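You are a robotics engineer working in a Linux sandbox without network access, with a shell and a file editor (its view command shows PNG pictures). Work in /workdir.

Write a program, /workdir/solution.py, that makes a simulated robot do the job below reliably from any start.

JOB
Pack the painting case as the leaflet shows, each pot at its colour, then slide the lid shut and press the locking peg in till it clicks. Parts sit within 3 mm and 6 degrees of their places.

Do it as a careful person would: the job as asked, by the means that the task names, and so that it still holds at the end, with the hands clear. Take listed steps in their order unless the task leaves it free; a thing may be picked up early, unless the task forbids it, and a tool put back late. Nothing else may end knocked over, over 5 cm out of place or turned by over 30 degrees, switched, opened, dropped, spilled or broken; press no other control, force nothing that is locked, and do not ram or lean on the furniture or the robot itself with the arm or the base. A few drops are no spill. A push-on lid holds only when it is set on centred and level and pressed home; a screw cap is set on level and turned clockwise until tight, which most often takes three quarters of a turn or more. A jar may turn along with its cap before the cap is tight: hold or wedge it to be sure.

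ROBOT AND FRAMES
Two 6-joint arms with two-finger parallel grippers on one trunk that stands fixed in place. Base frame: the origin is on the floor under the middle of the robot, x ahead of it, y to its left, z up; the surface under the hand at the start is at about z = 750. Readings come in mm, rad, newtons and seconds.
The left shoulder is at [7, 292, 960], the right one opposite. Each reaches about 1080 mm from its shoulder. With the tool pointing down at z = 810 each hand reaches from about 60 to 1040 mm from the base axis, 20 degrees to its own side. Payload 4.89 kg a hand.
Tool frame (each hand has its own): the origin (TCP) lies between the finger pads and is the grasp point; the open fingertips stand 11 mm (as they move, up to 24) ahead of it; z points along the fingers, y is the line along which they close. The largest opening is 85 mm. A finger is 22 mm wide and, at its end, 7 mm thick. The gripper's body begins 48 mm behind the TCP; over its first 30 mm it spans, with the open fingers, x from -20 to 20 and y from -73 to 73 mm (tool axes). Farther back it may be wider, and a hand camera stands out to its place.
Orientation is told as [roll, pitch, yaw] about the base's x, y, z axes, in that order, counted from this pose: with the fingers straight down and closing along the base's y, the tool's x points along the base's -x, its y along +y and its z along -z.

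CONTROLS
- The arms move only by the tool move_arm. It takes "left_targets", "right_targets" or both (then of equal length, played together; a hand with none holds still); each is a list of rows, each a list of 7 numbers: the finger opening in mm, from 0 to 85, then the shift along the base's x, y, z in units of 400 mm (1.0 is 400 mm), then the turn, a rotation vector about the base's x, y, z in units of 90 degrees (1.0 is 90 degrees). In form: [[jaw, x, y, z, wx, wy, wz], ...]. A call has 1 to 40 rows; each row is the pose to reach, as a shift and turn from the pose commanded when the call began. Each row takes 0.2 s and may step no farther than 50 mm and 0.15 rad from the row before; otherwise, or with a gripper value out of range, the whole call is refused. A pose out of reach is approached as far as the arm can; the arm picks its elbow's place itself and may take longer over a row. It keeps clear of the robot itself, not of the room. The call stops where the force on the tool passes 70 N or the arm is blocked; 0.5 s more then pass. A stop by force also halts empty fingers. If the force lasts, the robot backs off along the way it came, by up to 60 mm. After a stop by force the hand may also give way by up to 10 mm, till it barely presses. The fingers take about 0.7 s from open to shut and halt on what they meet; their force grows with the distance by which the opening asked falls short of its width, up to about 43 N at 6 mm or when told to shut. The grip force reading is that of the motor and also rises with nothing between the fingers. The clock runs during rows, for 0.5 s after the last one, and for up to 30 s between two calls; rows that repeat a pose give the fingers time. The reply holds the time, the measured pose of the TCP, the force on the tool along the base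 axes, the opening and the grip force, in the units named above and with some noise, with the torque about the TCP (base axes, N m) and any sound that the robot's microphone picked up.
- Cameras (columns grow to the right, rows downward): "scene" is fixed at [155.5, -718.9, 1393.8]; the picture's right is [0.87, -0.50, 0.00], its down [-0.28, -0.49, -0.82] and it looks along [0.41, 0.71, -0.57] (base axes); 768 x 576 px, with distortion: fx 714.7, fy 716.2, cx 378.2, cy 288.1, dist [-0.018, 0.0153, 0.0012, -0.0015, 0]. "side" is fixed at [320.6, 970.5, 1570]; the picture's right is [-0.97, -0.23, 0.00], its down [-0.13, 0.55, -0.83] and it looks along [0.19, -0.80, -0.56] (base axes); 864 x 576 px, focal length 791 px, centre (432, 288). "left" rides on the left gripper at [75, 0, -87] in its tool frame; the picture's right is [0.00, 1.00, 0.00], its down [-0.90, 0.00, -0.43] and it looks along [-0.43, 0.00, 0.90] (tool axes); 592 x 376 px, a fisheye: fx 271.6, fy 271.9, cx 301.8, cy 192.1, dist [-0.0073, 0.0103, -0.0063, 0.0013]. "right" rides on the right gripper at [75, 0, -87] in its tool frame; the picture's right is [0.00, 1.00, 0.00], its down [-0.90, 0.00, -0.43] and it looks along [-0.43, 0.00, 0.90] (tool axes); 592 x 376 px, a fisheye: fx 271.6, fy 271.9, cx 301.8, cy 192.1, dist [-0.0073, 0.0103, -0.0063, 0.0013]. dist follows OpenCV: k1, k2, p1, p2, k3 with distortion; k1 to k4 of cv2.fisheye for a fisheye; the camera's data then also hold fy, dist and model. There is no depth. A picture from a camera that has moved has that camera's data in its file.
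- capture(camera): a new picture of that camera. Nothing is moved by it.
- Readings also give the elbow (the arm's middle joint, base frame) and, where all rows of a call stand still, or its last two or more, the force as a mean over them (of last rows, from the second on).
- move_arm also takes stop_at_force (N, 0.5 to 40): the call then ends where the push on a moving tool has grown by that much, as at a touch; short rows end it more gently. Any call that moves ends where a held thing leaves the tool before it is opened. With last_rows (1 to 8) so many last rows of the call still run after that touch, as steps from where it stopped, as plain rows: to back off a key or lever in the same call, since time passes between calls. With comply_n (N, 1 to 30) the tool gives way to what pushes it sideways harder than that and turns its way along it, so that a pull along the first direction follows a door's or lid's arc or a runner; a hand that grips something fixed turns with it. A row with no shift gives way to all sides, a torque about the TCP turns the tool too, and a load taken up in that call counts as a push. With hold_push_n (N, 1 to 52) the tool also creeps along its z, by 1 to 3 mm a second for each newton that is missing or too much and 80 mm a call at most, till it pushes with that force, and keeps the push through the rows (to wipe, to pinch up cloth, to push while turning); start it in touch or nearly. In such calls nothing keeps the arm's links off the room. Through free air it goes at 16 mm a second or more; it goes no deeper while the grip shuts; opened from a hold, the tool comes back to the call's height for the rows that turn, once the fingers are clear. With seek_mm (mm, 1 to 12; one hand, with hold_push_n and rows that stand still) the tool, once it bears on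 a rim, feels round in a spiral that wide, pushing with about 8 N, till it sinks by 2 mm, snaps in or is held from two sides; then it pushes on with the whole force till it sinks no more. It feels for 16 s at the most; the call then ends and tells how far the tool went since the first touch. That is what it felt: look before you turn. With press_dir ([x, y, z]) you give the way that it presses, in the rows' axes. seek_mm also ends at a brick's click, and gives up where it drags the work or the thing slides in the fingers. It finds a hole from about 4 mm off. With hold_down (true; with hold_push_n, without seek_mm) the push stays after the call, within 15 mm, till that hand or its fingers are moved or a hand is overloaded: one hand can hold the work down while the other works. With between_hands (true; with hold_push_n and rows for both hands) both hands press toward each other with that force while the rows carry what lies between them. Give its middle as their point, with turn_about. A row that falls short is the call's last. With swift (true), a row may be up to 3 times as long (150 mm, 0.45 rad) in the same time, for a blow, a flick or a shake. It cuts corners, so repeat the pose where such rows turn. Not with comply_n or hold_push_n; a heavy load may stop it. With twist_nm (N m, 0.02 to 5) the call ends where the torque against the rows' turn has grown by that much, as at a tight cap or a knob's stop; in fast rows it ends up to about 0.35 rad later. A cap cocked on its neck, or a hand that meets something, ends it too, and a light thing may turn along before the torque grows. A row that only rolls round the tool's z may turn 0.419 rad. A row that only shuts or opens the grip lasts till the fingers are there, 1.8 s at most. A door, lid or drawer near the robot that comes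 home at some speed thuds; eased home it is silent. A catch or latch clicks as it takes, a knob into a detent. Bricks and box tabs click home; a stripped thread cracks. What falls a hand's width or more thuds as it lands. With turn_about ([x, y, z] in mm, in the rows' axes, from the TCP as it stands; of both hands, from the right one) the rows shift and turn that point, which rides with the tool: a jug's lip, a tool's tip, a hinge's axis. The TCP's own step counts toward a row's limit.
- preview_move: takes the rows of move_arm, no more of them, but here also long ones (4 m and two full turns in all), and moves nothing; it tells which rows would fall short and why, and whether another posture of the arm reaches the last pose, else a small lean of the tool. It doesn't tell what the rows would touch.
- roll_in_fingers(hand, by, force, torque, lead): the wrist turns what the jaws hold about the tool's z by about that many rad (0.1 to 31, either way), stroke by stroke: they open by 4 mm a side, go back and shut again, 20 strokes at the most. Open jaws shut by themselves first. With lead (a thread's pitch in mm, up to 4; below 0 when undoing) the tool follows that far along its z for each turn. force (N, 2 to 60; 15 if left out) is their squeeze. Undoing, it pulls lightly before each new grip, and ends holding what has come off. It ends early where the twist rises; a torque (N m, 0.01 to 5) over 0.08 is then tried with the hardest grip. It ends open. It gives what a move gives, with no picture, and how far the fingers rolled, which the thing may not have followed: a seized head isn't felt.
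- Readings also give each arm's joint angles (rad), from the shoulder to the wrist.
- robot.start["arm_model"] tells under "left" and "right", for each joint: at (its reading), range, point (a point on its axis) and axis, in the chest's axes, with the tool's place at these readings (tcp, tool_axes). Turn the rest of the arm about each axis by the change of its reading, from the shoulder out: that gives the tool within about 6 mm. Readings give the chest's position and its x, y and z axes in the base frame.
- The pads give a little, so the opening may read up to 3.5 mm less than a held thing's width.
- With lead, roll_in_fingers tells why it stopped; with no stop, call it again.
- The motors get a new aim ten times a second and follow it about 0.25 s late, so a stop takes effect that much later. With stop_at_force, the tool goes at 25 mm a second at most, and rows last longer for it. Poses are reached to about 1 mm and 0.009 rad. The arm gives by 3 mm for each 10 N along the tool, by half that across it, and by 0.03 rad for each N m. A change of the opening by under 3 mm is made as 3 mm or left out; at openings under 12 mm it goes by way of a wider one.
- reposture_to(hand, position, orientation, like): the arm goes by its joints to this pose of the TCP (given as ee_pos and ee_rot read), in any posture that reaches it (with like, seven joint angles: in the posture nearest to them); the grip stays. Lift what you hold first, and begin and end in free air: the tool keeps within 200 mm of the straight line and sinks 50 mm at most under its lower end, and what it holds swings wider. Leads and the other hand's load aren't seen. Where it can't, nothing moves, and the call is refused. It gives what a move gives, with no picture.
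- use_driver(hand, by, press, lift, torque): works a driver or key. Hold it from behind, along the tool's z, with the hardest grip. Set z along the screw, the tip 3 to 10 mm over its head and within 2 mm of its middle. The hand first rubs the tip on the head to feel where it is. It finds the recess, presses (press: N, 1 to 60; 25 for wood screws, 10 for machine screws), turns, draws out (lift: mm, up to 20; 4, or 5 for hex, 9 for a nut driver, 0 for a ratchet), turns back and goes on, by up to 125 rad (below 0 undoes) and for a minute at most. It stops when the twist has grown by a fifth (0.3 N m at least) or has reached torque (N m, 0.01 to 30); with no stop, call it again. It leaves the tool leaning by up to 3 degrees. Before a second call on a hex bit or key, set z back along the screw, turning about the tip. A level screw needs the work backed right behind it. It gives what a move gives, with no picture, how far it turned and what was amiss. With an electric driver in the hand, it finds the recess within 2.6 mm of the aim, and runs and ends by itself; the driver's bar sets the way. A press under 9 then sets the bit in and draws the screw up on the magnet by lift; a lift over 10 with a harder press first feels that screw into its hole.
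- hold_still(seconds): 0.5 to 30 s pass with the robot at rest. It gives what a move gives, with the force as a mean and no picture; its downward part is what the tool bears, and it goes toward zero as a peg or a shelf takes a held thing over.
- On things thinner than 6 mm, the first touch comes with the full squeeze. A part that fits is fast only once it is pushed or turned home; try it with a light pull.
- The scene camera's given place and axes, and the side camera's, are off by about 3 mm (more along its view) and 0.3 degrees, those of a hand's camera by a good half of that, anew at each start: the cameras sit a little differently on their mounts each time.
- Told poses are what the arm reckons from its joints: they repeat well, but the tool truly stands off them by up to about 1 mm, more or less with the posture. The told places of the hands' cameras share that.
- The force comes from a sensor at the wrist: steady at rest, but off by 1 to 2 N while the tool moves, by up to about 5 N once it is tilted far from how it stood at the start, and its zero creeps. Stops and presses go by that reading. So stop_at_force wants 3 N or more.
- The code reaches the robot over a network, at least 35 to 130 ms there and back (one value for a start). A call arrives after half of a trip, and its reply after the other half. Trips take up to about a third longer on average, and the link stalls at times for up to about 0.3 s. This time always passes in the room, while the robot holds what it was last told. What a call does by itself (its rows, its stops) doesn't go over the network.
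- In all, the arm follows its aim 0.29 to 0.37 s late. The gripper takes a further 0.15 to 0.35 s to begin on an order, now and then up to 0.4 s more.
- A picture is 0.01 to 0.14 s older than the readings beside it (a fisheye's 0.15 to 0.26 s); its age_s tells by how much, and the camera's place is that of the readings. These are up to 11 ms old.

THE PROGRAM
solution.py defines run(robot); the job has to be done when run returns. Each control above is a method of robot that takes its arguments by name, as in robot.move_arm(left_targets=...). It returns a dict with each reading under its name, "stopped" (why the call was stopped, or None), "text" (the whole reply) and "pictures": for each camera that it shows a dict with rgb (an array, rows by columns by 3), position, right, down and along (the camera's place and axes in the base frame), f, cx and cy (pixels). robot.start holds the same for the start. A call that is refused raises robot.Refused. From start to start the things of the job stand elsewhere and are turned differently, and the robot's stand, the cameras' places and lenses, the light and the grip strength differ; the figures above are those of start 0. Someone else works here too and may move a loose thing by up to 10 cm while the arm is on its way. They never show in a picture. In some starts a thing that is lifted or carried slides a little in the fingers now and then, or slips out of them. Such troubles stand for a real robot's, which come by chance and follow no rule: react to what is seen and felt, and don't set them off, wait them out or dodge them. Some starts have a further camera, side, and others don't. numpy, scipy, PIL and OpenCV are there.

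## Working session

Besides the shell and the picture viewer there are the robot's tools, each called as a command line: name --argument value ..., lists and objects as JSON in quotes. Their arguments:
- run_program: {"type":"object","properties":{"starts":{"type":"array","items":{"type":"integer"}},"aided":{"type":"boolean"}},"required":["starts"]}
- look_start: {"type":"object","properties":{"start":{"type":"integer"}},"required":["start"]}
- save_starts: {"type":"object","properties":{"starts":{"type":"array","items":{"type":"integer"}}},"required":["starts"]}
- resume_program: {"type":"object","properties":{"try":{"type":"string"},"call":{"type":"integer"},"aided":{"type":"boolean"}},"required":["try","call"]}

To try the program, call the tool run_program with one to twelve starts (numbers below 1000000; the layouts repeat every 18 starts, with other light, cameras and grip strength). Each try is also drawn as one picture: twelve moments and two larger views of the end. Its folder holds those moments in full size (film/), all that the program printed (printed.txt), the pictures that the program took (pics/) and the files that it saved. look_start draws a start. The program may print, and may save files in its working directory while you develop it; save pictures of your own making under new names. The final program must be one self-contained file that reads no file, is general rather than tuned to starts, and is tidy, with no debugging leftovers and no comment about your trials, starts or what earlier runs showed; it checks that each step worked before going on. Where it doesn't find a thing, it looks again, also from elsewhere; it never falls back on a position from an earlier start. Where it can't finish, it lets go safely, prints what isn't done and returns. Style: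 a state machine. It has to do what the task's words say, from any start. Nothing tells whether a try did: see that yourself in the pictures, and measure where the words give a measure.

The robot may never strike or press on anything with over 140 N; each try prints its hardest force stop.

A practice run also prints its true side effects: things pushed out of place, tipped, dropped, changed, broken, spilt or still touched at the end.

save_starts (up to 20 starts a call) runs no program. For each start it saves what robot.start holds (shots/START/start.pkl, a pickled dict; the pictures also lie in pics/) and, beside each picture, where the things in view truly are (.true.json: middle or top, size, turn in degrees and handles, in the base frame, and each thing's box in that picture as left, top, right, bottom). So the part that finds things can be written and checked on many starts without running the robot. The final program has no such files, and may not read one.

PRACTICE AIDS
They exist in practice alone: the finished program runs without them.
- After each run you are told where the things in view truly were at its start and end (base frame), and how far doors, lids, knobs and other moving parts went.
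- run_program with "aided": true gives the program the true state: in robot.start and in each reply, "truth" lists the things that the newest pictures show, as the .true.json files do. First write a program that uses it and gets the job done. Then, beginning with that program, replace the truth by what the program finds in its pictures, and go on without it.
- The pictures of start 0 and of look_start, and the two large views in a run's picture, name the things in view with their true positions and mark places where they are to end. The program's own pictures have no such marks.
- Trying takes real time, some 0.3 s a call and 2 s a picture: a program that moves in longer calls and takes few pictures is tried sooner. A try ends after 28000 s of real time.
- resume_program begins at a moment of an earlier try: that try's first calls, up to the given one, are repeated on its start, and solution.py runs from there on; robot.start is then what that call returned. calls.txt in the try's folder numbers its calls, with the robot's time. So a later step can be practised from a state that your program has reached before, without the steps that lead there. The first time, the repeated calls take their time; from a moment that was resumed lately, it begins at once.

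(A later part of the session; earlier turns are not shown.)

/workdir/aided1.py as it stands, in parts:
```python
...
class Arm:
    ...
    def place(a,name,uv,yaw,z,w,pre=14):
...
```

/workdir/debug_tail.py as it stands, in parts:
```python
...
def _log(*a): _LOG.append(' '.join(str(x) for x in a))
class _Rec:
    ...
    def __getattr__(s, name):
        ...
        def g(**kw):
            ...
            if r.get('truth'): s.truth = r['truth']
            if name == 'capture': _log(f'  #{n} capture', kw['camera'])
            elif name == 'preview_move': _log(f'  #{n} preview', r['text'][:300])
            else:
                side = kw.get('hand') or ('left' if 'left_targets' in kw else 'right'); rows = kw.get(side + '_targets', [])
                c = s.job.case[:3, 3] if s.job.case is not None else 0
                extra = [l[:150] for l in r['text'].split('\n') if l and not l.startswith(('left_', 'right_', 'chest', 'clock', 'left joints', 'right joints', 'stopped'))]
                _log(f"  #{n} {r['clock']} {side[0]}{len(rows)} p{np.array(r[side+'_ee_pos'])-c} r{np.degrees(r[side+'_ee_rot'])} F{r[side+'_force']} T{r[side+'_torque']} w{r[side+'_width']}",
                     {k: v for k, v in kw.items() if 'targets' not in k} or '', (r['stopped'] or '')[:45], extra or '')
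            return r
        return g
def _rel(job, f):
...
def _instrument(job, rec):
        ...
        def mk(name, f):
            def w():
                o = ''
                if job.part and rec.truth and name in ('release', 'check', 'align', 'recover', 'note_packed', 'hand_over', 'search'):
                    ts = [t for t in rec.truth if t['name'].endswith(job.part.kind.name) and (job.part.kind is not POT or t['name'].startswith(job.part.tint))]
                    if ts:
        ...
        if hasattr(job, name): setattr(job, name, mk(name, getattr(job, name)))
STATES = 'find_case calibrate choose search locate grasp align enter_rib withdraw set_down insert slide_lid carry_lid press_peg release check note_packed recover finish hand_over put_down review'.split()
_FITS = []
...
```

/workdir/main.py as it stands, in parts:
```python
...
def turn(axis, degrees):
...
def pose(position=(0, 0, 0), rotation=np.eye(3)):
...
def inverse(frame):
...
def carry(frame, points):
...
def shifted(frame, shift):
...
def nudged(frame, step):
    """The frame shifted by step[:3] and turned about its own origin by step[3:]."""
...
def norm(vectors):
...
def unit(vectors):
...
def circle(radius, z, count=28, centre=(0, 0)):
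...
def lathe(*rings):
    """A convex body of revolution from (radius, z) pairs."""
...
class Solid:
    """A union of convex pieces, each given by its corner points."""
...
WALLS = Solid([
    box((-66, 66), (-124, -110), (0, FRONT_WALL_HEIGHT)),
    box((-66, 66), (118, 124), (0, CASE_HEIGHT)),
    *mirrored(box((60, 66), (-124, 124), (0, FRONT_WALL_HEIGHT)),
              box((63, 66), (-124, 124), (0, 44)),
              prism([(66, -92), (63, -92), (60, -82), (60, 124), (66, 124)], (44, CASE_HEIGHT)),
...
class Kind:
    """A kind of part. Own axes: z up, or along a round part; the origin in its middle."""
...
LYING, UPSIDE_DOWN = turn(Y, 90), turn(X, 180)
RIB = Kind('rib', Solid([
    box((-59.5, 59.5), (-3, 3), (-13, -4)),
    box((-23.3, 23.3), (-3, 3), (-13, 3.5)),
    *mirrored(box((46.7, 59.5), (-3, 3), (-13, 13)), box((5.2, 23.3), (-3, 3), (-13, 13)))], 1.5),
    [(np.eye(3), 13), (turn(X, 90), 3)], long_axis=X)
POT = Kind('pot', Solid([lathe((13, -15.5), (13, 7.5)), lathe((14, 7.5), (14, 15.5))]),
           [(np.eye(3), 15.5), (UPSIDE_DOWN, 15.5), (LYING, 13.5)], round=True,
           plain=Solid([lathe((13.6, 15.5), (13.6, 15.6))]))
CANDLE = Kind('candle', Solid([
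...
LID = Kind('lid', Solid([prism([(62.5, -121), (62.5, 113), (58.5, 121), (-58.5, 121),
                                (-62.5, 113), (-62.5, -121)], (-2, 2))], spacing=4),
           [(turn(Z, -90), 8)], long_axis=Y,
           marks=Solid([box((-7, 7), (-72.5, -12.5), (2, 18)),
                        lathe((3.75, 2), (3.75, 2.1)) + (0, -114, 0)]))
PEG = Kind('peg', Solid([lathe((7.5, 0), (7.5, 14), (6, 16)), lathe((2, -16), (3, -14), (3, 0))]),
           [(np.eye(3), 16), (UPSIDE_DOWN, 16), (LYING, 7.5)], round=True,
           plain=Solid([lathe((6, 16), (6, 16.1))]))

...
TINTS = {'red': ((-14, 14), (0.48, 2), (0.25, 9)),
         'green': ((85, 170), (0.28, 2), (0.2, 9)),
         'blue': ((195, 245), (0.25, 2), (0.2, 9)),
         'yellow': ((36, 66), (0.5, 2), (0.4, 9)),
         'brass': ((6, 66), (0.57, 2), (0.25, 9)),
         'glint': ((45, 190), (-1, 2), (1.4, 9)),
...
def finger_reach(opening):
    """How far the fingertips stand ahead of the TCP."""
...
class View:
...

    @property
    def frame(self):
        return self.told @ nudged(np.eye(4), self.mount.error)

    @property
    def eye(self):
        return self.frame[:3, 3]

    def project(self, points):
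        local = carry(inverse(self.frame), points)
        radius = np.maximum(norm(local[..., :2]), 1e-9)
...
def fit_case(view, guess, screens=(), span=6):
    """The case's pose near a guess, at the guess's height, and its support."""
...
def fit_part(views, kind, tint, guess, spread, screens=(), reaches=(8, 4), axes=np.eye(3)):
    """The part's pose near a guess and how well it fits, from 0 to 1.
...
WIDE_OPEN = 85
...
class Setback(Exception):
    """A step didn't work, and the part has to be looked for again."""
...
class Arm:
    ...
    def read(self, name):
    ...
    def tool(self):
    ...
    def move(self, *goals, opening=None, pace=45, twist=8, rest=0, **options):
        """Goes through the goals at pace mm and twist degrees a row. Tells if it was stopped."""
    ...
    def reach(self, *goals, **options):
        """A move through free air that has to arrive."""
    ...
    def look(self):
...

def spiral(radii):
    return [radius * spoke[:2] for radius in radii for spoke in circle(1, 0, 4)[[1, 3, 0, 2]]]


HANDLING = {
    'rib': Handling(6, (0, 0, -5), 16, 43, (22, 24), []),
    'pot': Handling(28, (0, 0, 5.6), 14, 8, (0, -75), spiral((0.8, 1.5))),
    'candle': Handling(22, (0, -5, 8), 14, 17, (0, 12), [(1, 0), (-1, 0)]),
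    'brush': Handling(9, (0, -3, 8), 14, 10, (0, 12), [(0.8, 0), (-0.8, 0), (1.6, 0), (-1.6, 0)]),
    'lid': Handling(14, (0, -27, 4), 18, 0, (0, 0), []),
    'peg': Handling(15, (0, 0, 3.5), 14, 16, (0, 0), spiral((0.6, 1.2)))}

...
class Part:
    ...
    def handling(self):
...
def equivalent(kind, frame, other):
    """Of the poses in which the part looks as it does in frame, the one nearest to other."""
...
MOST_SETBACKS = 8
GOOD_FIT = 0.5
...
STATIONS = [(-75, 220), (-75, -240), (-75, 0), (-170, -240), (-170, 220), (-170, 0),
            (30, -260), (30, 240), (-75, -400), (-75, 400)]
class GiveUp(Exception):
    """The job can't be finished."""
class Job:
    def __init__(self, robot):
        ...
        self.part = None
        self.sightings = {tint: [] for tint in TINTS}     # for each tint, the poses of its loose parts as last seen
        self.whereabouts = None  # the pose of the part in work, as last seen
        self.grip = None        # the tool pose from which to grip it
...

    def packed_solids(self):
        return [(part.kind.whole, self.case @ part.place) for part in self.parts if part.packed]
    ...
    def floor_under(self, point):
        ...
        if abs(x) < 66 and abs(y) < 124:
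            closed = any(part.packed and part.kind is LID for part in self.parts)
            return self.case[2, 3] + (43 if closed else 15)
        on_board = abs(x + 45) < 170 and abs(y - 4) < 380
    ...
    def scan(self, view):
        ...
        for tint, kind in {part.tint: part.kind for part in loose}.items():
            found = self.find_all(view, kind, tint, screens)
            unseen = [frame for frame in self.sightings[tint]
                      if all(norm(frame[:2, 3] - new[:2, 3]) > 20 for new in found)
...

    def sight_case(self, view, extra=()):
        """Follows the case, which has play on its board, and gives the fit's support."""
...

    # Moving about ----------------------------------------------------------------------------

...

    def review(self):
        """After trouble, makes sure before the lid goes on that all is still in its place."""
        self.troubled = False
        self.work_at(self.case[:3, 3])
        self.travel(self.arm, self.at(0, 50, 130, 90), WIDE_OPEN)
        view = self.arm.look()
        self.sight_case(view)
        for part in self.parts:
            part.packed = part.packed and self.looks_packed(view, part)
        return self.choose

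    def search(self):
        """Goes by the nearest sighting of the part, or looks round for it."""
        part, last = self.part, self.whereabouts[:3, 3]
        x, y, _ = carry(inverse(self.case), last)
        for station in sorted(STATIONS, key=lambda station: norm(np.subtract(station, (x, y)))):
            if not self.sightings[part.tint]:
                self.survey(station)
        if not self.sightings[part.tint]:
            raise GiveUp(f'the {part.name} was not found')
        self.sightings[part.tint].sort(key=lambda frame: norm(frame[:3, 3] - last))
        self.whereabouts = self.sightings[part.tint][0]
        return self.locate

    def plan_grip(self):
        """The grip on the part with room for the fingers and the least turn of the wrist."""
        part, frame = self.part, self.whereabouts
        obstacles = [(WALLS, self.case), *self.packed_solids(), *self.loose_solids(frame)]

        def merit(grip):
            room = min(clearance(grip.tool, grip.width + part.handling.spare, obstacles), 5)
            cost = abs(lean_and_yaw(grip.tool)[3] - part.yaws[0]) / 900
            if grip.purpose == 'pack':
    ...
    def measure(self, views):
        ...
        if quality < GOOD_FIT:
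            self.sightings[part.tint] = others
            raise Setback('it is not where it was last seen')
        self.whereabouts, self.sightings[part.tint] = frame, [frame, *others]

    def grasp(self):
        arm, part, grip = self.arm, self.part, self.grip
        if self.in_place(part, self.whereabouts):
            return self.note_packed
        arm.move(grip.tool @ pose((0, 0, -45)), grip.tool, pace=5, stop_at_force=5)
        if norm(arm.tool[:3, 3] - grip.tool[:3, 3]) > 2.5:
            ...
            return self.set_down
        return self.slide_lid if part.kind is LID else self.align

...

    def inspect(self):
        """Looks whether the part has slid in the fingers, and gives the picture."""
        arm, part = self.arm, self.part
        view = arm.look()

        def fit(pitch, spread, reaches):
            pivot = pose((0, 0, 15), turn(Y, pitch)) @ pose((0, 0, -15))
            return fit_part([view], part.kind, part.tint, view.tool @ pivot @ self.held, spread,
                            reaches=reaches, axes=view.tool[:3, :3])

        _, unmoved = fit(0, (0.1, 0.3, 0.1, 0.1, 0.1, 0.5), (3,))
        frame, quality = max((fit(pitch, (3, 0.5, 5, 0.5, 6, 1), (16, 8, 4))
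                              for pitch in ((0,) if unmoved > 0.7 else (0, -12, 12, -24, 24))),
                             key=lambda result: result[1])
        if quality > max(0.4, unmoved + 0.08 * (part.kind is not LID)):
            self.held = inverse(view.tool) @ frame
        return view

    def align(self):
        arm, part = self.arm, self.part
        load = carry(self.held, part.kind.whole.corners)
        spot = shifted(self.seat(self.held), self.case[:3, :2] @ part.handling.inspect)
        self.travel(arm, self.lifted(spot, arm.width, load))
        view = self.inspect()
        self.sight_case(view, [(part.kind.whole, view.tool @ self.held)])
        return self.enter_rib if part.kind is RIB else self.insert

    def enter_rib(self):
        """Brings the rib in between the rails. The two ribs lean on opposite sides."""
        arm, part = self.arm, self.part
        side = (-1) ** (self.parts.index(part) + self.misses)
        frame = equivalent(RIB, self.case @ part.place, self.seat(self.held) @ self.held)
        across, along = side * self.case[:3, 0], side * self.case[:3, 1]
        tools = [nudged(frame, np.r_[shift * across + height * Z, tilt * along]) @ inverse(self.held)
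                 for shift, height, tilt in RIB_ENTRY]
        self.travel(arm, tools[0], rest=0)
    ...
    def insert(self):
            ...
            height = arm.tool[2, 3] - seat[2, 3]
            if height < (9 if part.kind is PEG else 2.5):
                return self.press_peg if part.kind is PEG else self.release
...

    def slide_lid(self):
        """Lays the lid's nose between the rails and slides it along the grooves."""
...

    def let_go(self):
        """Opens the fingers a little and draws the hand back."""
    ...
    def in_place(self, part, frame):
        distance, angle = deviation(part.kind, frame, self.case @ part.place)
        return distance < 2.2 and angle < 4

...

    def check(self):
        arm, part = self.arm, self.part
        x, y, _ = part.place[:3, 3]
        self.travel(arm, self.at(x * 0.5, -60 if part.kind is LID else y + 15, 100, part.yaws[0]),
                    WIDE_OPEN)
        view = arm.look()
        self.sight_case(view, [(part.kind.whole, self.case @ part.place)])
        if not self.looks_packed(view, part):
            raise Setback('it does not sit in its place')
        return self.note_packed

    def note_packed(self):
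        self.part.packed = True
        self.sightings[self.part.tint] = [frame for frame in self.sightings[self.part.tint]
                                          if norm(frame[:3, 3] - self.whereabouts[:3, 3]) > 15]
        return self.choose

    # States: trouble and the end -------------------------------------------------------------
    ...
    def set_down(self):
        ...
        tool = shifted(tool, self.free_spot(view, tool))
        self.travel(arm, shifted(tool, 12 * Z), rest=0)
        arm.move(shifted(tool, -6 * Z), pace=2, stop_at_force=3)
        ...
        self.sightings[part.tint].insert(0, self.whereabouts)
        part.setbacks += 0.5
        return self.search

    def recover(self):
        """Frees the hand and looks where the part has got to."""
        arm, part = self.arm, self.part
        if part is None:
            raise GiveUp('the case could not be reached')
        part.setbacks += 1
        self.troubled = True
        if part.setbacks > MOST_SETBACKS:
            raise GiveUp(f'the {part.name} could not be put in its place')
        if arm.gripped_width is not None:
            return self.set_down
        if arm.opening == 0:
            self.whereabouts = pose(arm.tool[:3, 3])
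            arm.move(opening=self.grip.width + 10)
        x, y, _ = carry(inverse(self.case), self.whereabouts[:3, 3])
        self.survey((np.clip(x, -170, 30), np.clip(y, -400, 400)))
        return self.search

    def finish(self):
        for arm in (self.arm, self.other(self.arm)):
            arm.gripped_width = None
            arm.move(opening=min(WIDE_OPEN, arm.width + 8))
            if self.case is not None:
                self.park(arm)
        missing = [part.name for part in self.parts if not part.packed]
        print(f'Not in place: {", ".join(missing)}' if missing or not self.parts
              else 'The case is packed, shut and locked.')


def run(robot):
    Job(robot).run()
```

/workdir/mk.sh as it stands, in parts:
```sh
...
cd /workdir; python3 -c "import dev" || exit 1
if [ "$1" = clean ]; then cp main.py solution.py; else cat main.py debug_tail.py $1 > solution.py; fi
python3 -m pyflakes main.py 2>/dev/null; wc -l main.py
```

```bash
cd /workdir && cp -r src src_011 && python3 - <<'E'
import re
def sub(path, old, new, count=1):
    s=open(path).read(); assert s.count(old)>=1, (path, old); open(path,'w').write(s.replace(old,new,count))
K='src/b_kit.py'
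sub(K,"""POT = Kind('pot', Solid([lathe((13, -15.5), (13, 7.5)), lathe((14, 7.5), (14, 15.5))]),
           [(np.eye(3), 15.5), (UPSIDE_DOWN, 15.5), (LYING, 13.5)], round=True,
           plain=Solid([lathe((13.6, 15.5), (13.6, 15.6))]))""",
"""POT = Kind('pot', Solid([lathe((12, -15.5), (13, -14.5), (13, 7.5)),
                         lathe((14, 7.5), (14, 14.7), (13.2, 15.5))]),
           [(np.eye(3), 15.5), (UPSIDE_DOWN, 15.5), (LYING, 13.5)], round=True,
           plain=Solid([lathe((13.2, 15.5), (13.2, 15.6))]))""")
sub(K,"""PEG = Kind('peg', Solid([lathe((7.5, 0), (7.5, 14), (6, 16)), lathe((2, -16), (3, -14), (3, 0))]),
           [(np.eye(3), 16), (UPSIDE_DOWN, 16), (LYING, 7.5)], round=True,
           plain=Solid([lathe((6, 16), (6, 16.1))]))""",
"""PEG = Kind('peg', Solid([lathe((7, 0), (7.5, 0.5), (7.5, 14.2), (5.7, 16)),
                         lathe((2, -16), (3, -14), (3, 0))]),
           [(np.eye(3), 16), (UPSIDE_DOWN, 16), (LYING, 7.5)], round=True,
           plain=Solid([lathe((5.7, 16), (5.7, 16.1))]))""")
H='src/h_grips.py'
sub(H,"""def spiral(radii):
    return [radius * spoke[:2] for radius in radii for spoke in circle(1, 0, 4)[[1, 3, 0, 2]]]""",
"""def spiral(radii):
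    \"\"\"Shifts on rings round a point, first of all along the camera's line of sight.\"\"\"
    return [radius * spoke[:2] for radius in radii
            for spoke in circle(1, 0, 12)[[3, 9, 1, 7, 5, 11]]]""")
sub(H,"14, 8, (0, -75), spiral((0.8, 1.5)))","14, 8, (0, -102), spiral((0.9,)))")
sub(H,"18, 0, (0, 0), []),","18, 0, (0, -LID_RUN), []),")
sub(H,"14, 16, (0, 0), spiral((0.6, 1.2)))}","14, 16, (0, -70), spiral((0.8, 1.5)))}")
sub(H,"HANDLING = {","""LID_RUN = 237               # from where the lid's nose is laid between the rails till it is shut
LID_LIFTS = (1.2, 0.4, 2, 1.2)
PEG_CATCH = 13              # the peg's catch takes hold this far above its seat
HANDLING = {""")
J='src/i_job.py'
sub(J,"""        self.sightings = {tint: [] for tint in TINTS}     # for each tint, the poses of its loose parts as last seen
""","""        self.sightings = {tint: [] for tint in TINTS}   # the loose parts' poses as last seen
        self.mirages = {tint: [] for tint in TINTS}     # sightings that a closer look disproved
""")
sub(J,"""            closed = any(part.packed and part.kind is LID for part in self.parts)
            return self.case[2, 3] + (43 if closed else 15)""","""            return self.case[2, 3] + (43 if self.lid.packed else 15)""")
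sub(J,"""    def packed_solids(self):""","""    @property
    def lid(self):
        return next(part for part in self.parts if part.kind is LID)

    def in_grooves(self, frame):
        \"\"\"Whether the part in work is the lid, and caught under the rails in this pose.\"\"\"
        x, y, z = carry(inverse(self.case @ self.lid.place), frame[:3, 3])
        return self.part.kind is LID and abs(x) < 6 and -215 < y < 10 and abs(z) < 9

    def packed_solids(self):""")
sub(J,"""            found = self.find_all(view, kind, tint, screens)
""","""            found = [frame for frame in self.find_all(view, kind, tint, screens)
                     if all(norm(frame[:2, 3] - old[:2, 3]) > 15 for old in self.mirages[tint])]
""")
s=open(J).read()
a=s.index("    def sight_case("); b=s.index("    # Moving about")
s=s[:a]+'''    def sight_case(self, view, screens=()):
        """Follows the case, which has play on its board. Tells whether it was seen."""
        if self.lid.packed:
            return self.sight_lid(view, screens)
        case, share = fit_case(view, self.case, [*self.packed_solids(), *screens])
        if share > 0.6:
            self.case = case
        return share > 0.6

    def sight_lid(self, view, screens=()):
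        """Follows the shut case by its lid."""
        lid, quality = fit_part([view], LID, self.lid.tint, self.case @ self.lid.place,
                                (4, 4, 0.02, 0.01, 0.01, 2), [(WALLS, self.case), *screens])
        if quality > GOOD_FIT:
            self.case = lid @ inverse(self.lid.place)
        return quality > GOOD_FIT

'''+s[b:]
a=s.index("    def review("); b=s.index("    def plan_grip")
s=s[:a]+'''    def review(self):
        """After trouble, makes sure before the lid goes on that all is still in its place."""
        self.troubled = False
        self.work_at(self.case[:3, 3])
        self.travel(self.arm, self.at(0, 50, 130, 90), WIDE_OPEN)
        view = self.arm.look()
        self.sight_case(view)
        for part in self.parts:
            if part.packed and part.kind is not RIB and not self.looks_packed(view, part):
                part.packed = False
                self.sightings[part.tint].append(self.case @ part.place)
        return self.choose

    def search(self):
        """Goes by the nearest sighting of the part, or looks round for it."""
        part, last = self.part, self.whereabouts[:3, 3]
        if part.setbacks > MOST_SETBACKS:
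            raise GiveUp(f'the {part.name} could not be put in its place')
        x, y, _ = carry(inverse(self.case), last)
        for station in sorted(STATIONS, key=lambda station: norm(np.subtract(station, (x, y)))):
            if not self.sightings[part.tint]:
                self.survey(station)
        if not self.sightings[part.tint]:
            if not self.mirages[part.tint]:
                raise GiveUp(f'the {part.name} was not found')
            self.mirages[part.tint].clear()
            return self.search
        self.sightings[part.tint].sort(key=lambda frame: norm(frame[:3, 3] - last))
        self.whereabouts = self.sightings[part.tint][0]
        return self.locate

'''+s[b:]
s=s.replace("""            self.sightings[part.tint] = others
            raise Setback""","""            self.sightings[part.tint] = others
            self.mirages[part.tint].append(last)
            raise Setback""")
s=s.replace("""        if self.in_place(part, self.whereabouts):
            return self.note_packed
        arm.move(grip.tool""","""        if part.kind is not LID and self.in_place(part, self.whereabouts):
            return self.tamp_peg if part.kind is PEG else self.note_packed
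        arm.move(grip.tool""")
s=s.replace("return self.slide_lid if part.kind is LID else self.align","return self.slide_lid if self.in_grooves(self.whereabouts) else self.align")
a=s.index("    def inspect("); b=s.index("    def enter_rib")
s=s[:a]+'''    def inspect(self):
        """Looks how the part sits in the fingers, and gives the picture."""
        part, view = self.part, self.arm.look()
        expected = view.tool @ self.held
        sight, closing = unit(expected[:3, 3] - view.eye), view.tool[:3, 1]
        frame, steady = fit_part([view], part.kind, part.tint, expected,
                                 (0.4, 0.5, 0.05, 0.3, 0.1, 0.3), reaches=(3,),
                                 axes=np.array([np.cross(closing, sight), closing, sight]).T)

        def refit(pitch):
            pivot = pose((0, 0, 15), turn(Y, pitch)) @ pose((0, 0, -15))
            return fit_part([view], part.kind, part.tint, view.tool @ pivot @ self.held,
                            (3, 0.5, 5, 0.5, 6, 1), reaches=(16, 8, 4), axes=view.tool[:3, :3])

        slid, quality = max(map(refit, (0,) if steady > 0.7 else (0, -12, 12, -24, 24)),
                            key=lambda result: result[1])
        if quality > steady + 0.1 * (part.kind is not LID):
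            frame = slid
        if max(quality, steady) > 0.4:
            self.held = inverse(view.tool) @ frame
        return view

    def align(self):
        """Sees the held part and the case in one picture."""
        arm, part = self.arm, self.part
        load = carry(self.held, part.kind.whole.corners)
        spot = shifted(self.seat(self.held), self.case[:3, :2] @ part.handling.inspect)
        self.travel(arm, self.lifted(spot, arm.width, load))
        view = self.inspect()
        if part.kind is LID:
            return self.enter_lid
        self.sight_case(view, [(part.kind.whole, view.tool @ self.held)])
        return self.enter_rib if part.kind is RIB else self.insert

'''+s[b:]
s=s.replace("if height < (9 if part.kind is PEG else 2.5):","if height < (PEG_CATCH + 0.8 if part.kind is PEG else 2.5):")
a=s.index("    def slide_lid("); b=s.index("    def let_go")
s=s[:a]+'''    def lid_tool(self, gap, lift=0.5, dip=0):
        """The tool pose that holds the lid a gap short of shut, lifted and its nose dipped."""
        lid = shifted(self.part.place, (0, -gap, lift))
        pivot = pose(carry(lid, self.part.handling.tip))
        dipped = nudged(pivot, [0, 0, 0, -dip, 0, 0]) @ inverse(pivot) @ lid
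        return self.case @ dipped @ inverse(self.held)

    def lid_gap(self):
        return -(inverse(self.case @ self.part.place) @ self.arm.tool @ self.held)[1, 3]

    def enter_lid(self):
        """Lays the lid's nose between the rails and feeds it into the grooves."""
        arm, lift = self.arm, LID_LIFTS[self.misses]
        arm.reach(self.lid_tool(LID_RUN, 14), self.lid_tool(LID_RUN, 7), pace=8)
        arm.move(self.lid_tool(LID_RUN, lift, 0.8), pace=2, twist=0.5, stop_at_force=6)
        stuck = arm.move(self.lid_tool(LID_RUN - 47, lift, 0.8), pace=4, stop_at_force=4)
        return self.draw_lid if stuck else self.slide_lid

    def slide_lid(self):
        """Slides the lid on till it stops."""
        for gap in (120, 50, -7):
            if gap < self.lid_gap() and self.arm.move(self.lid_tool(gap), pace=5, stop_at_force=5):
                break
        return self.release if self.lid_gap() < 4 else self.draw_lid

    def draw_lid(self):
        """Draws a lid that has jammed back out of its grooves."""
        self.arm.move(self.lid_tool(LID_RUN, 1), pace=5, stop_at_force=12)
        if self.lid_gap() < LID_RUN - 10:
            raise Setback('it is stuck in its grooves')
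        return self.withdraw

    def press(self, depth):
        """Presses straight down, and tells whether that ended with the click of a catch."""
        self.arm.move(shifted(self.arm.aim, -depth * Z), pace=1.5, stop_at_force=32)
        return any(sound in self.readings['text'] for sound in ('snap', 'click'))

    def press_peg(self):
        clicked = self.press(PEG_CATCH + 9)
        self.let_go()
        return self.check if clicked else self.tamp_peg

    def tamp_peg(self):
        """Presses a peg that has not clicked yet with the tips of the shut fingers."""
        arm = self.arm
        head = self.at(*carry(self.part.place, (0, 0, 16 + finger_reach(0))), self.part.yaws[0])
        self.travel(arm, shifted(head, (PEG_CATCH + 7) * Z), opening=0)
        home = self.press(PEG_CATCH + 16) or abs(arm.tool[2, 3] - head[2, 3]) < 1.5
        arm.reach(shifted(arm.aim, 30 * Z), pace=10)
        if not home:
            raise Setback('it did not click')
        return self.check

'''+s[b:]
s=s.replace("""        return distance < 2.2 and angle < 4""","""        return distance < 2.4 and angle < 4.5""")
a=s.index("    def check(self)"); b=s.index("    def note_packed")
s=s[:a]+'''    def check(self):
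        arm, part = self.arm, self.part
        x, y, _ = part.place[:3, 3]
        self.travel(arm, self.at(x * 0.5, -60 if part.kind is LID else y + 15, 100, part.yaws[0]),
                    WIDE_OPEN)
        view = arm.look()
        if part.kind is LID:
            in_place = self.sight_lid(view)
        else:
            self.sight_case(view, [(part.kind.whole, self.case @ part.place)])
            in_place = self.looks_packed(view, part)
        if not in_place:
            self.sightings[part.tint].insert(0, self.whereabouts)
            raise Setback('it does not sit in its place')
        return self.note_packed

'''+s[b:]
a=s.index("        self.travel(arm, shifted(tool, 12 * Z), rest=0)"); b=s.index("    def finish")
s=s[:a]+'''        part.setbacks += 0.5
        self.lower(tool)
        return self.search

    def put_back(self):
        """Returns the held part to where it was taken from."""
        self.lower(equivalent(self.part.kind, self.whereabouts, self.grip.tool @ self.held)
                   @ inverse(self.held))
        return self.choose

    def lower(self, tool):
        self.travel(self.arm, shifted(tool, 25 * Z), rest=0)
        self.arm.move(shifted(tool, -5 * Z), pace=2.5, stop_at_force=3)
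        self.let_go()
        self.sightings[self.part.tint].insert(0, self.whereabouts)

    def recover(self):
        """Frees the hand and looks where the part has got to."""
        arm, part = self.arm, self.part
        if part is None:
            raise GiveUp('the case could not be reached')
        part.setbacks += 1
        self.troubled = True
        if part.setbacks > MOST_SETBACKS + 3:
            raise GiveUp('the hand cannot move as it should')
        if arm.gripped_width is not None:
            if not self.in_grooves(arm.tool @ self.held):
                return self.put_back
            self.let_go()
            self.sightings[part.tint] = [self.whereabouts]
            return self.search
        if arm.opening == 0:
            self.whereabouts = pose(arm.tool[:3, 3])
            arm.move(opening=self.grip.width + 10)
        x, y, _ = carry(inverse(self.case), self.whereabouts[:3, 3])
        self.survey((np.clip(x, -170, 30), np.clip(y, -400, 400)))
        return self.search

'''+s[b:]
open(J,'w').write(s)
# recorder: true pose in the tool's axes at each in-hand look, compact summary
D='debug_tail.py'
sub(D,"slide_lid carry_lid press_peg","slide_lid enter_lid draw_lid tamp_peg put_back press_peg")
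sub(D,"""            if name == 'capture': _log(f'  #{n} capture', kw['camera'])
""","""            if name == 'capture':
                o = ''; job = s.job
                if r.get('truth') and job.part and (job.arm.gripped_width or job.state_name == 'locate'):
                    ts = [t for t in r['truth'] if t['name'].endswith(job.part.kind.name) and (job.part.kind is not POT or t['name'].startswith(job.part.tint))]
                    if ts:
                        t = min(ts, key=lambda t: norm(np.array(t['centre']) - job.arm.tool[:3, 3]))
                        if job.arm.gripped_width: o = f"TRUEHELD {carry(inverse(job.arm.tool), t['centre'])} tilt {t['tilt']} est {job.held[:3, 3]}"
                        else: o = f"TRUE {carry(inverse(job.case), t['centre'])} yaw {t['yaw']} tilt {t['tilt']}"
                _log(f'  #{n} capture', kw['camera'], o)
""")
sub(D,"                o = ''\n                if job.part and rec.truth and name in ('release', 'check', 'align', 'recover', 'note_packed', 'hand_over', 'search'):","                o = ''; job.state_name = name\n                if job.part and rec.truth and name in ('recover', 'note_packed'):")
E
./mk.sh && grep -n "" main.py | awk 'length>106' | cut -c1-60
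```

```text
1592 main.py
609:        contrast = colours[:, middle - 6:middle - 1].mea
1486:                                        for other in se
1525:        spots = carry(self.case, box(np.arange(-150, 61
1537:        tools = [pose(rotation=shortest_turn(tool[:3, :
```

run_program --starts '[20,21,22,23,24,25,26,27,28,29,30,31]' --aided true

```text
start 20: the program ran to its end; ended at 586 s after 324 calls; force stops 0; side effects: none; picture: runs/012_start20/film.png
truly, at the start (base frame, mm): notched rib middle [580.0, 125.0, 772.0], turned -90.0 degrees; notched rib middle [580.0, 175.0, 772.0], turned -90.0 degrees; blank candle middle [397.0, 179.0, 778.0], turned 0.0 degrees; blank candle middle [449.0, 179.0, 778.0], turned 0.0 degrees; kit brush middle [635.0, -314.0, 777.0], turned 180.0 degrees; red paint pot middle [546.0, -410.0, 774.0], turned 34.0 degrees; green paint pot middle [597.0, -257.0, 774.0], turned 46.0 degrees; blue paint pot middle [585.0, -334.0, 774.0], turned -12.0 degrees; yellow paint pot middle [533.0, -291.0, 774.0], turned 77.0 degrees; sliding lid middle [420.0, -83.0, 777.0], turned -90.0 degrees; locking peg middle [454.0, -316.0, 775.0], turned 39.0 degrees; painting case middle [565.0, -69.0, 783.0], turned -90.0 degrees; case kit board middle [520.0, -65.0, 764.0], turned -90.0 degrees; case leaflet middle [849.0, -52.0, 883.0], turned -80.0 degrees
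truly, at the end (base frame, mm): notched rib middle [566.0, -134.0, 777.0], turned -90.0 degrees; notched rib middle [565.0, -68.0, 777.0], turned -90.0 degrees; blank candle middle [531.0, -105.0, 784.0], turned -180.0 degrees; blank candle middle [600.0, -104.0, 784.0], turned 0.0 degrees; kit brush middle [566.0, -102.0, 785.0], turned -180.0 degrees; red paint pot middle [589.0, 29.0, 779.0], turned 34.0 degrees; green paint pot middle [590.0, -4.0, 779.0], turned 47.0 degrees; blue paint pot middle [541.0, 31.0, 779.0], turned -11.0 degrees; yellow paint pot middle [541.0, -4.0, 779.0], turned 77.0 degrees; sliding lid middle [565.0, -72.0, 808.0], turned -90.0 degrees; locking peg middle [567.0, -169.0, 810.0], turned 0.0 degrees; painting case middle [565.0, -66.0, 783.0], turned -90.0 degrees; case kit board middle [520.0, -63.0, 764.0], turned -90.0 degrees; tea towel middle [772.0, 550.0, 753.0], its own corners [[886.0, 717.0, 751.0], [881.0, 715.0, 753.0], [882.0, 708.0, 754.0], [882.0, 704.0, 756.0]], 26% lying open
188 peg: it is not where it was last seen
220 peg: it is not where it was last seen
248 peg: it is not where it was last seen
258 peg: it is not where it was last seen
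298 peg: the hand could not get there
321 Stopping: the peg was not found
324 Not in place: peg
calls 324 cpu 69

start 21: the program ran to its end; ended at 524 s after 283 calls; force stops 0; side effects: none; picture: runs/012_start21/film.png
truly, at the start (base frame, mm): notched rib middle [730.0, 175.0, 772.0], turned -90.0 degrees; notched rib middle [730.0, 225.0, 772.0], turned -90.0 degrees; blank candle middle [547.0, 229.0, 778.0], turned 0.0 degrees; blank candle middle [599.0, 229.0, 778.0], turned 0.0 degrees; kit brush middle [785.0, -264.0, 777.0], turned 180.0 degrees; red paint pot middle [656.0, -291.0, 774.0], turned 165.0 degrees; green paint pot middle [698.0, -180.0, 774.0], turned 142.0 degrees; blue paint pot middle [715.0, -275.0, 774.0], turned -90.0 degrees; yellow paint pot middle [647.0, -246.0, 774.0], turned 98.0 degrees; sliding lid middle [570.0, -33.0, 777.0], turned -90.0 degrees; locking peg middle [586.0, -186.0, 775.0], turned 17.0 degrees; painting case middle [715.0, -19.0, 783.0], turned -90.0 degrees; case kit board middle [670.0, -15.0, 764.0], turned -90.0 degrees
truly, at the end (base frame, mm): notched rib middle [715.0, -84.0, 777.0], turned -90.0 degrees; notched rib middle [715.0, -18.0, 777.0], turned -90.0 degrees; blank candle middle [679.0, -55.0, 784.0], turned 0.0 degrees; blank candle middle [750.0, -55.0, 784.0], turned 0.0 degrees; kit brush middle [715.0, -53.0, 785.0], turned 180.0 degrees; red paint pot middle [739.0, 79.0, 779.0], turned 166.0 degrees; green paint pot middle [739.0, 45.0, 779.0], turned 137.0 degrees; blue paint pot middle [691.0, 80.0, 779.0], turned -91.0 degrees; yellow paint pot middle [691.0, 45.0, 779.0], turned 99.0 degrees; sliding lid middle [715.0, -23.0, 808.0],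 turned -90.0 degrees; locking peg middle [714.0, -121.0, 810.0], turned 0.0 degrees; painting case middle [715.0, -16.0, 783.0], turned -90.0 degrees; case kit board middle [670.0, -13.0, 764.0], turned -90.0 degrees; tea towel middle [922.0, 600.0, 753.0], its own corners [[1036.0, 767.0, 751.0], [1031.0, 765.0, 753.0], [1032.0, 758.0, 754.0], [1032.0, 754.0, 756.0]], 26% lying open
104 green pot: it is not where it was last seen
126 green pot: the fingers did not close on it
213 brush: it does not sit in its place
257 peg: the hand could not get there
280 Stopping: the peg was not found
283 Not in place: peg
calls 283 cpu 64

start 22: the program did not end by itself; ended at 303 s after 173 calls; force stops 0; side effects: none; picture: runs/012_start22/film.png
truly, at the start (base frame, mm): notched rib middle [730.0, 125.0, 772.0], turned -90.0 degrees; notched rib middle [730.0, 175.0, 772.0], turned -90.0 degrees; blank candle middle [547.0, 179.0, 778.0], turned 0.0 degrees; blank candle middle [599.0, 179.0, 778.0], turned 0.0 degrees; kit brush middle [785.0, -314.0, 777.0], turned 180.0 degrees; red paint pot middle [590.0, -327.0, 774.0], turned -164.0 degrees; green paint pot middle [690.0, -241.0, 774.0], turned 51.0 degrees; blue paint pot middle [719.0, -424.0, 774.0], turned 149.0 degrees; yellow paint pot middle [613.0, -238.0, 774.0], turned 16.0 degrees; sliding lid middle [570.0, -83.0, 777.0], turned -90.0 degrees; locking peg middle [491.0, -289.0, 766.0], turned -7.0 degrees; case kit board middle [670.0, -65.0, 764.0], turned -90.0 degrees; painting case middle [715.0, -69.0, 783.0], turned -90.0 degrees
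truly, at the end (base frame, mm): notched rib middle [715.0, -137.0, 777.0], turned -90.0 degrees; notched rib middle [715.0, -71.0, 777.0], turned -90.0 degrees; blank candle middle [680.0, -107.0, 784.0], turned -180.0 degrees; blank candle middle [750.0, -108.0, 784.0], turned 0.0 degrees; kit brush middle [715.0, -105.0, 785.0], turned 180.0 degrees; red paint pot middle [738.0, 26.0, 779.0], turned -164.0 degrees; green paint pot middle [739.0, -8.0, 779.0], turned 51.0 degrees; blue paint pot middle [690.0, 26.0, 779.0], turned 148.0 degrees; yellow paint pot middle [690.0, -8.0, 779.0], turned 15.0 degrees; sliding lid middle [570.0, -83.0, 777.0], turned -90.0 degrees; locking peg middle [491.0, -289.0, 766.0], turned -7.0 degrees; painting case middle [714.0, -69.0, 783.0], turned -90.0 degrees; case kit board middle [670.0, -65.0, 764.0], turned -90.0 degrees; case leaflet middle [997.0, -76.0, 883.0], turned -88.0 degrees; tea towel middle [922.0, 550.0, 753.0], its own corners [[1036.0, 717.0, 751.0], [1031.0, 715.0, 753.0], [1032.0, 708.0, 754.0], [1032.0, 704.0, 756.0]], 26% lying open
162 brush: it slipped out of the fingers

start 23: the simulator could not run this start; take another

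start 24: the program ran to its end; ended at 790 s after 443 calls; force stops 0; side effects: none; picture: runs/012_start24/film.png
truly, at the start (base frame, mm): notched rib middle [530.0, 75.0, 772.0], turned -90.0 degrees; notched rib middle [530.0, 125.0, 772.0], turned -90.0 degrees; blank candle middle [347.0, 129.0, 778.0], turned 0.0 degrees; blank candle middle [399.0, 129.0, 778.0], turned 0.0 degrees; kit brush middle [586.0, -364.0, 777.0], turned -180.0 degrees; red paint pot middle [492.0, -371.0, 774.0], turned 4.0 degrees; green paint pot middle [524.0, -278.0, 774.0], turned -177.0 degrees; blue paint pot middle [552.0, -466.0, 774.0], turned 115.0 degrees; yellow paint pot middle [435.0, -322.0, 774.0], turned -22.0 degrees; sliding lid middle [370.0, -133.0, 777.0], turned -90.0 degrees; locking peg middle [327.0, -334.0, 775.0], turned 25.0 degrees; painting case middle [515.0, -119.0, 783.0], turned -90.0 degrees; case leaflet middle [787.0, -69.0, 883.0], turned -87.0 degrees; case kit board middle [470.0, -115.0, 764.0], turned -90.0 degrees
truly, at the end (base frame, mm): notched rib middle [515.0, -184.0, 777.0], turned -90.0 degrees; notched rib middle [515.0, -118.0, 777.0], turned -90.0 degrees; blank candle middle [480.0, -156.0, 784.0], turned -180.0 degrees; blank candle middle [550.0, -155.0, 784.0], turned 0.0 degrees; kit brush middle [515.0, -153.0, 785.0], turned -180.0 degrees; red paint pot middle [539.0, -21.0, 779.0], turned 4.0 degrees; green paint pot middle [539.0, -54.0, 779.0], turned -177.0 degrees; blue paint pot middle [491.0, -20.0, 779.0], turned 116.0 degrees; yellow paint pot middle [491.0, -55.0, 779.0], turned -21.0 degrees; sliding lid middle [515.0, -121.0, 808.0], turned -90.0 degrees; locking peg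 middle [327.0, -332.0, 775.0], turned 25.0 degrees; painting case middle [515.0, -116.0, 783.0], turned -90.0 degrees; case kit board middle [470.0, -113.0, 764.0], turned -90.0 degrees; tea towel middle [721.0, 500.0, 753.0], its own corners [[836.0, 667.0, 751.0], [831.0, 665.0, 753.0], [832.0, 659.0, 754.0], [832.0, 654.0, 756.0]], 26% lying open
214 peg: it is not where it was last seen
242 peg: it is not where it was last seen
270 peg: it is not where it was last seen
298 peg: it is not where it was last seen
326 peg: it is not where it was last seen
354 peg: it is not where it was last seen
382 peg: it is not where it was last seen
410 peg: it is not where it was last seen
438 peg: it is not where it was last seen
440 Stopping: the peg could not be put in its place
443 Not in place: peg
calls 443 cpu 75

start 25: the program ran to its end; ended at 706 s after 411 calls; force stops 0; side effects: none; picture: runs/012_start25/film.png
truly, at the start (base frame, mm): notched rib middle [630.0, 275.0, 772.0], turned -90.0 degrees; notched rib middle [630.0, 325.0, 772.0], turned -90.0 degrees; blank candle middle [447.0, 329.0, 778.0], turned 0.0 degrees; blank candle middle [499.0, 329.0, 778.0], turned 0.0 degrees; kit brush middle [685.0, -164.0, 777.0], turned 180.0 degrees; red paint pot middle [567.0, -273.0, 774.0], turned 31.0 degrees; green paint pot middle [603.0, -82.0, 774.0], turned 117.0 degrees; blue paint pot middle [607.0, -196.0, 774.0], turned 42.0 degrees; yellow paint pot middle [528.0, -154.0, 774.0], turned 107.0 degrees; sliding lid middle [470.0, 67.0, 777.0], turned -90.0 degrees; locking peg middle [408.0, -163.0, 775.0], turned 27.0 degrees; painting case middle [615.0, 81.0, 783.0], turned -90.0 degrees; case kit board middle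 [570.0, 85.0, 764.0], turned -90.0 degrees; case leaflet middle [876.0, 25.0, 883.0], turned -97.0 degrees
truly, at the end (base frame, mm): notched rib middle [614.0, 15.0, 777.0], turned -90.0 degrees; notched rib middle [614.0, 81.0, 777.0], turned -90.0 degrees; blank candle middle [580.0, 44.0, 784.0], turned -180.0 degrees; blank candle middle [650.0, 45.0, 784.0], turned 0.0 degrees; kit brush middle [614.0, 46.0, 785.0], turned 180.0 degrees; red paint pot middle [638.0, 179.0, 779.0], turned 32.0 degrees; green paint pot middle [638.0, 144.0, 779.0], turned 118.0 degrees; blue paint pot middle [590.0, 179.0, 779.0], turned 41.0 degrees; yellow paint pot middle [590.0, 145.0, 779.0], turned 106.0 degrees; sliding lid middle [614.0, 78.0, 808.0], turned -90.0 degrees; locking peg middle [408.0, -162.0, 775.0], turned 27.0 degrees; painting case middle [614.0, 83.0, 783.0], turned -90.0 degrees; case kit board middle [570.0, 86.0, 764.0], turned -90.0 degrees; tea towel middle [822.0, 700.0, 753.0], its own corners [[936.0, 867.0, 751.0], [931.0, 865.0, 753.0], [932.0, 858.0, 754.0], [932.0, 854.0, 756.0]], 26% lying open
186 peg: it is not where it was last seen
200 peg: it is not where it was last seen
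230 peg: it is not where it was last seen
258 peg: it is not where it was last seen
290 peg: it is not where it was last seen
320 peg: it is not where it was last seen
348 peg: it is not where it was last seen
378 peg: it is not where it was last seen
406 peg: it is not where it was last seen
408 Stopping: the peg could not be put in its place
411 Not in place: peg
calls 411 cpu 78

start 26: the program ran to its end; ended at 412 s after 215 calls; force stops 0; side effects: none; picture: runs/012_start26/film.png
truly, at the start (base frame, mm): notched rib middle [530.0, 225.0, 772.0], turned -90.0 degrees; notched rib middle [530.0, 275.0, 772.0], turned -90.0 degrees; blank candle middle [347.0, 279.0, 778.0], turned 0.0 degrees; blank candle middle [399.0, 279.0, 778.0], turned 0.0 degrees; kit brush middle [585.0, -214.0, 777.0], turned -180.0 degrees; red paint pot middle [392.0, -212.0, 774.0], turned 134.0 degrees; green paint pot middle [501.0, -131.0, 774.0], turned -46.0 degrees; blue paint pot middle [528.0, -287.0, 774.0], turned 93.0 degrees; yellow paint pot middle [396.0, -134.0, 774.0], turned 80.0 degrees; sliding lid middle [370.0, 17.0, 777.0], turned -90.0 degrees; locking peg middle [295.0, -176.0, 766.0], turned 165.0 degrees; case leaflet middle [785.0, 97.0, 883.0], turned -88.0 degrees; painting case middle [515.0, 31.0, 783.0], turned -90.0 degrees; case kit board middle [470.0, 35.0, 764.0], turned -90.0 degrees; lantern hood middle [770.0, 250.0, 1435.0], turned -90.0 degrees
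truly, at the end (base frame, mm): notched rib middle [515.0, -35.0, 777.0], turned -90.0 degrees; notched rib middle [514.0, 31.0, 777.0], turned -90.0 degrees; blank candle middle [480.0, -6.0, 784.0], turned -180.0 degrees; blank candle middle [550.0, -6.0, 784.0], turned 0.0 degrees; kit brush middle [514.0, -3.0, 785.0], turned -180.0 degrees; red paint pot middle [539.0, 129.0, 779.0], turned 134.0 degrees; green paint pot middle [539.0, 95.0, 779.0], turned -47.0 degrees; blue paint pot middle [490.0, 129.0, 779.0], turned 93.0 degrees; yellow paint pot middle [490.0, 94.0, 779.0], turned 80.0 degrees; sliding lid middle [514.0, 29.0, 808.0], turned -90.0 degrees; locking peg middle [515.0, -84.0, 802.0], turned 166.0 degrees; painting case middle [514.0, 33.0, 783.0], turned -90.0 degrees; case kit board middle [470.0, 37.0, 764.0], turned -90.0 degrees; tea towel middle [721.0, 650.0, 753.0], its own corners [[835.0, 817.0, 751.0], [831.0, 815.0, 753.0], [832.0, 809.0, 754.0], [832.0, 804.0, 756.0]], 26% lying open
76 red pot: the fingers did not close on it
215 The case is packed, shut and locked.
calls 215 cpu 66

start 27: the program ran to its end; ended at 418 s after 226 calls; force stops 0; side effects: none; picture: runs/012_start27/film.png
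truly, at the start (base frame, mm): notched rib middle [680.0, 175.0, 772.0], turned -90.0 degrees; notched rib middle [680.0, 225.0, 772.0], turned -90.0 degrees; blank candle middle [497.0, 229.0, 778.0], turned 0.0 degrees; blank candle middle [549.0, 229.0, 778.0], turned 0.0 degrees; kit brush middle [736.0, -264.0, 777.0], turned -180.0 degrees; red paint pot middle [578.0, -362.0, 774.0], turned 25.0 degrees; green paint pot middle [690.0, -178.0, 774.0], turned 25.0 degrees; blue paint pot middle [665.0, -275.0, 774.0], turned -90.0 degrees; yellow paint pot middle [636.0, -198.0, 774.0], turned -153.0 degrees; sliding lid middle [520.0, -33.0, 777.0], turned -90.0 degrees; locking peg middle [456.0, -219.0, 775.0], turned -69.0 degrees; painting case middle [665.0, -19.0, 783.0], turned -90.0 degrees; case kit board middle [620.0, -15.0, 764.0], turned -90.0 degrees
truly, at the end (base frame, mm): notched rib middle [665.0, -85.0, 777.0], turned -90.0 degrees; notched rib middle [664.0, -19.0, 777.0], turned -90.0 degrees; blank candle middle [629.0, -56.0, 784.0], turned 0.0 degrees; blank candle middle [700.0, -56.0, 784.0], turned 1.0 degrees; kit brush middle [665.0, -53.0, 785.0], turned -179.0 degrees; red paint pot middle [689.0, 79.0, 779.0], turned 25.0 degrees; green paint pot middle [689.0, 45.0, 779.0], turned 25.0 degrees; blue paint pot middle [641.0, 80.0, 779.0], turned -90.0 degrees; yellow paint pot middle [641.0, 45.0, 779.0], turned -152.0 degrees; sliding lid middle [664.0, -22.0, 808.0], turned -90.0 degrees; locking peg middle [664.0, -120.0, 810.0], turned 0.0 degrees; painting case middle [665.0, -17.0, 783.0], turned -90.0 degrees; case kit board middle [620.0, -13.0, 764.0], turned -90.0 degrees; tea towel middle [871.0, 600.0, 753.0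], its own corners [[985.0, 767.0, 751.0], [981.0, 766.0, 753.0], [982.0, 759.0, 754.0], [982.0, 754.0, 756.0]], 26% lying open
200 peg: the hand could not get there
223 Stopping: the peg was not found
226 Not in place: peg
calls 226 cpu 68

start 28: the program ran to its end; ended at 426 s after 228 calls; force stops 0; side effects: none; picture: runs/012_start28/film.png
truly, at the start (base frame, mm): notched rib middle [580.0, 125.0, 772.0], turned -90.0 degrees; notched rib middle [580.0, 175.0, 772.0], turned -90.0 degrees; blank candle middle [397.0, 179.0, 778.0], turned 0.0 degrees; blank candle middle [449.0, 179.0, 778.0], turned 0.0 degrees; kit brush middle [636.0, -314.0, 777.0], turned -180.0 degrees; red paint pot middle [492.0, -302.0, 774.0], turned -77.0 degrees; green paint pot middle [558.0, -274.0, 774.0], turned 88.0 degrees; blue paint pot middle [555.0, -369.0, 774.0], turned 92.0 degrees; yellow paint pot middle [500.0, -255.0, 774.0], turned -90.0 degrees; sliding lid middle [420.0, -83.0, 777.0], turned -90.0 degrees; locking peg middle [352.0, -265.0, 775.0], turned -161.0 degrees; painting case middle [565.0, -69.0, 783.0], turned -90.0 degrees; case kit board middle [520.0, -65.0, 764.0], turned -90.0 degrees; case leaflet middle [813.0, -95.0, 883.0], turned -86.0 degrees
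truly, at the end (base frame, mm): notched rib middle [564.0, -134.0, 777.0], turned -90.0 degrees; notched rib middle [564.0, -68.0, 777.0], turned -90.0 degrees; blank candle middle [530.0, -104.0, 784.0], turned -180.0 degrees; blank candle middle [600.0, -104.0, 784.0], turned 0.0 degrees; kit brush middle [564.0, -103.0, 785.0], turned -180.0 degrees; red paint pot middle [588.0, 30.0, 779.0], turned -78.0 degrees; green paint pot middle [588.0, -4.0, 779.0], turned 88.0 degrees; blue paint pot middle [540.0, 30.0, 779.0], turned 92.0 degrees; yellow paint pot middle [541.0, -4.0, 779.0], turned -90.0 degrees; sliding lid middle [564.0, -72.0, 808.0], turned -90.0 degrees; locking peg middle [565.0, -168.0, 809.0], turned 176.0 degrees; painting case middle [564.0, -66.0, 783.0], turned -90.0 degrees; case kit board middle [520.0, -63.0, 764.0], turned -90.0 degrees; tea towel middle [771.0, 550.0, 753.0], its own corners [[885.0, 717.0, 751.0], [881.0, 715.0, 753.0], [882.0, 709.0, 754.0], [882.0, 704.0, 756.0]], 26% lying open
201 peg: it did not click
225 Stopping: the peg was not found
228 Not in place: peg
calls 228 cpu 66

start 29: the simulator could not run this start; take another

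start 30: the program ran to its end; ended at 447 s after 244 calls; force stops 0; side effects: none; picture: runs/012_start30/film.png
truly, at the start (base frame, mm): notched rib middle [630.0, 225.0, 772.0], turned -90.0 degrees; notched rib middle [630.0, 275.0, 772.0], turned -90.0 degrees; blank candle middle [447.0, 279.0, 778.0], turned 0.0 degrees; blank candle middle [499.0, 279.0, 778.0], turned 0.0 degrees; kit brush middle [685.0, -214.0, 777.0], turned 180.0 degrees; red paint pot middle [591.0, -303.0, 774.0], turned 139.0 degrees; green paint pot middle [642.0, -128.0, 774.0], turned 73.0 degrees; blue paint pot middle [723.0, -229.0, 774.0], turned 16.0 degrees; yellow paint pot middle [550.0, -155.0, 774.0], turned -90.0 degrees; sliding lid middle [470.0, 17.0, 777.0], turned -90.0 degrees; locking peg middle [470.0, -170.0, 777.0], turned -90.0 degrees; painting case middle [615.0, 31.0, 783.0], turned -90.0 degrees; case kit board middle [570.0, 35.0, 764.0], turned -90.0 degrees
truly, at the end (base frame, mm): notched rib middle [615.0, -35.0, 777.0], turned -90.0 degrees; notched rib middle [615.0, 31.0, 777.0], turned -90.0 degrees; blank candle middle [581.0, -6.0, 784.0], turned -180.0 degrees; blank candle middle [650.0, -6.0, 784.0], turned 0.0 degrees; kit brush middle [615.0, -3.0, 785.0], turned -180.0 degrees; red paint pot middle [638.0, 129.0, 779.0], turned 139.0 degrees; green paint pot middle [639.0, 96.0, 779.0], turned 73.0 degrees; blue paint pot middle [591.0, 130.0, 779.0], turned 57.0 degrees; yellow paint pot middle [590.0, 95.0, 779.0], turned -89.0 degrees; sliding lid middle [614.0, 29.0, 808.0], turned -90.0 degrees; locking peg middle [615.0, -84.0, 802.0], turned -91.0 degrees; painting case middle [615.0, 33.0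, 783.0], turned -90.0 degrees; case kit board middle [570.0, 36.0, 764.0], turned -90.0 degrees; tea towel middle [822.0, 650.0, 753.0], its own corners [[936.0, 817.0, 751.0], [931.0, 815.0, 753.0], [932.0, 808.0, 754.0], [932.0, 804.0, 756.0]], 26% lying open
170 brush: it slipped out of the fingers
218 peg: the hand could not get there
241 Stopping: the peg was not found
244 Not in place: peg
calls 244 cpu 68

start 31: the simulator could not run this start; take another
```

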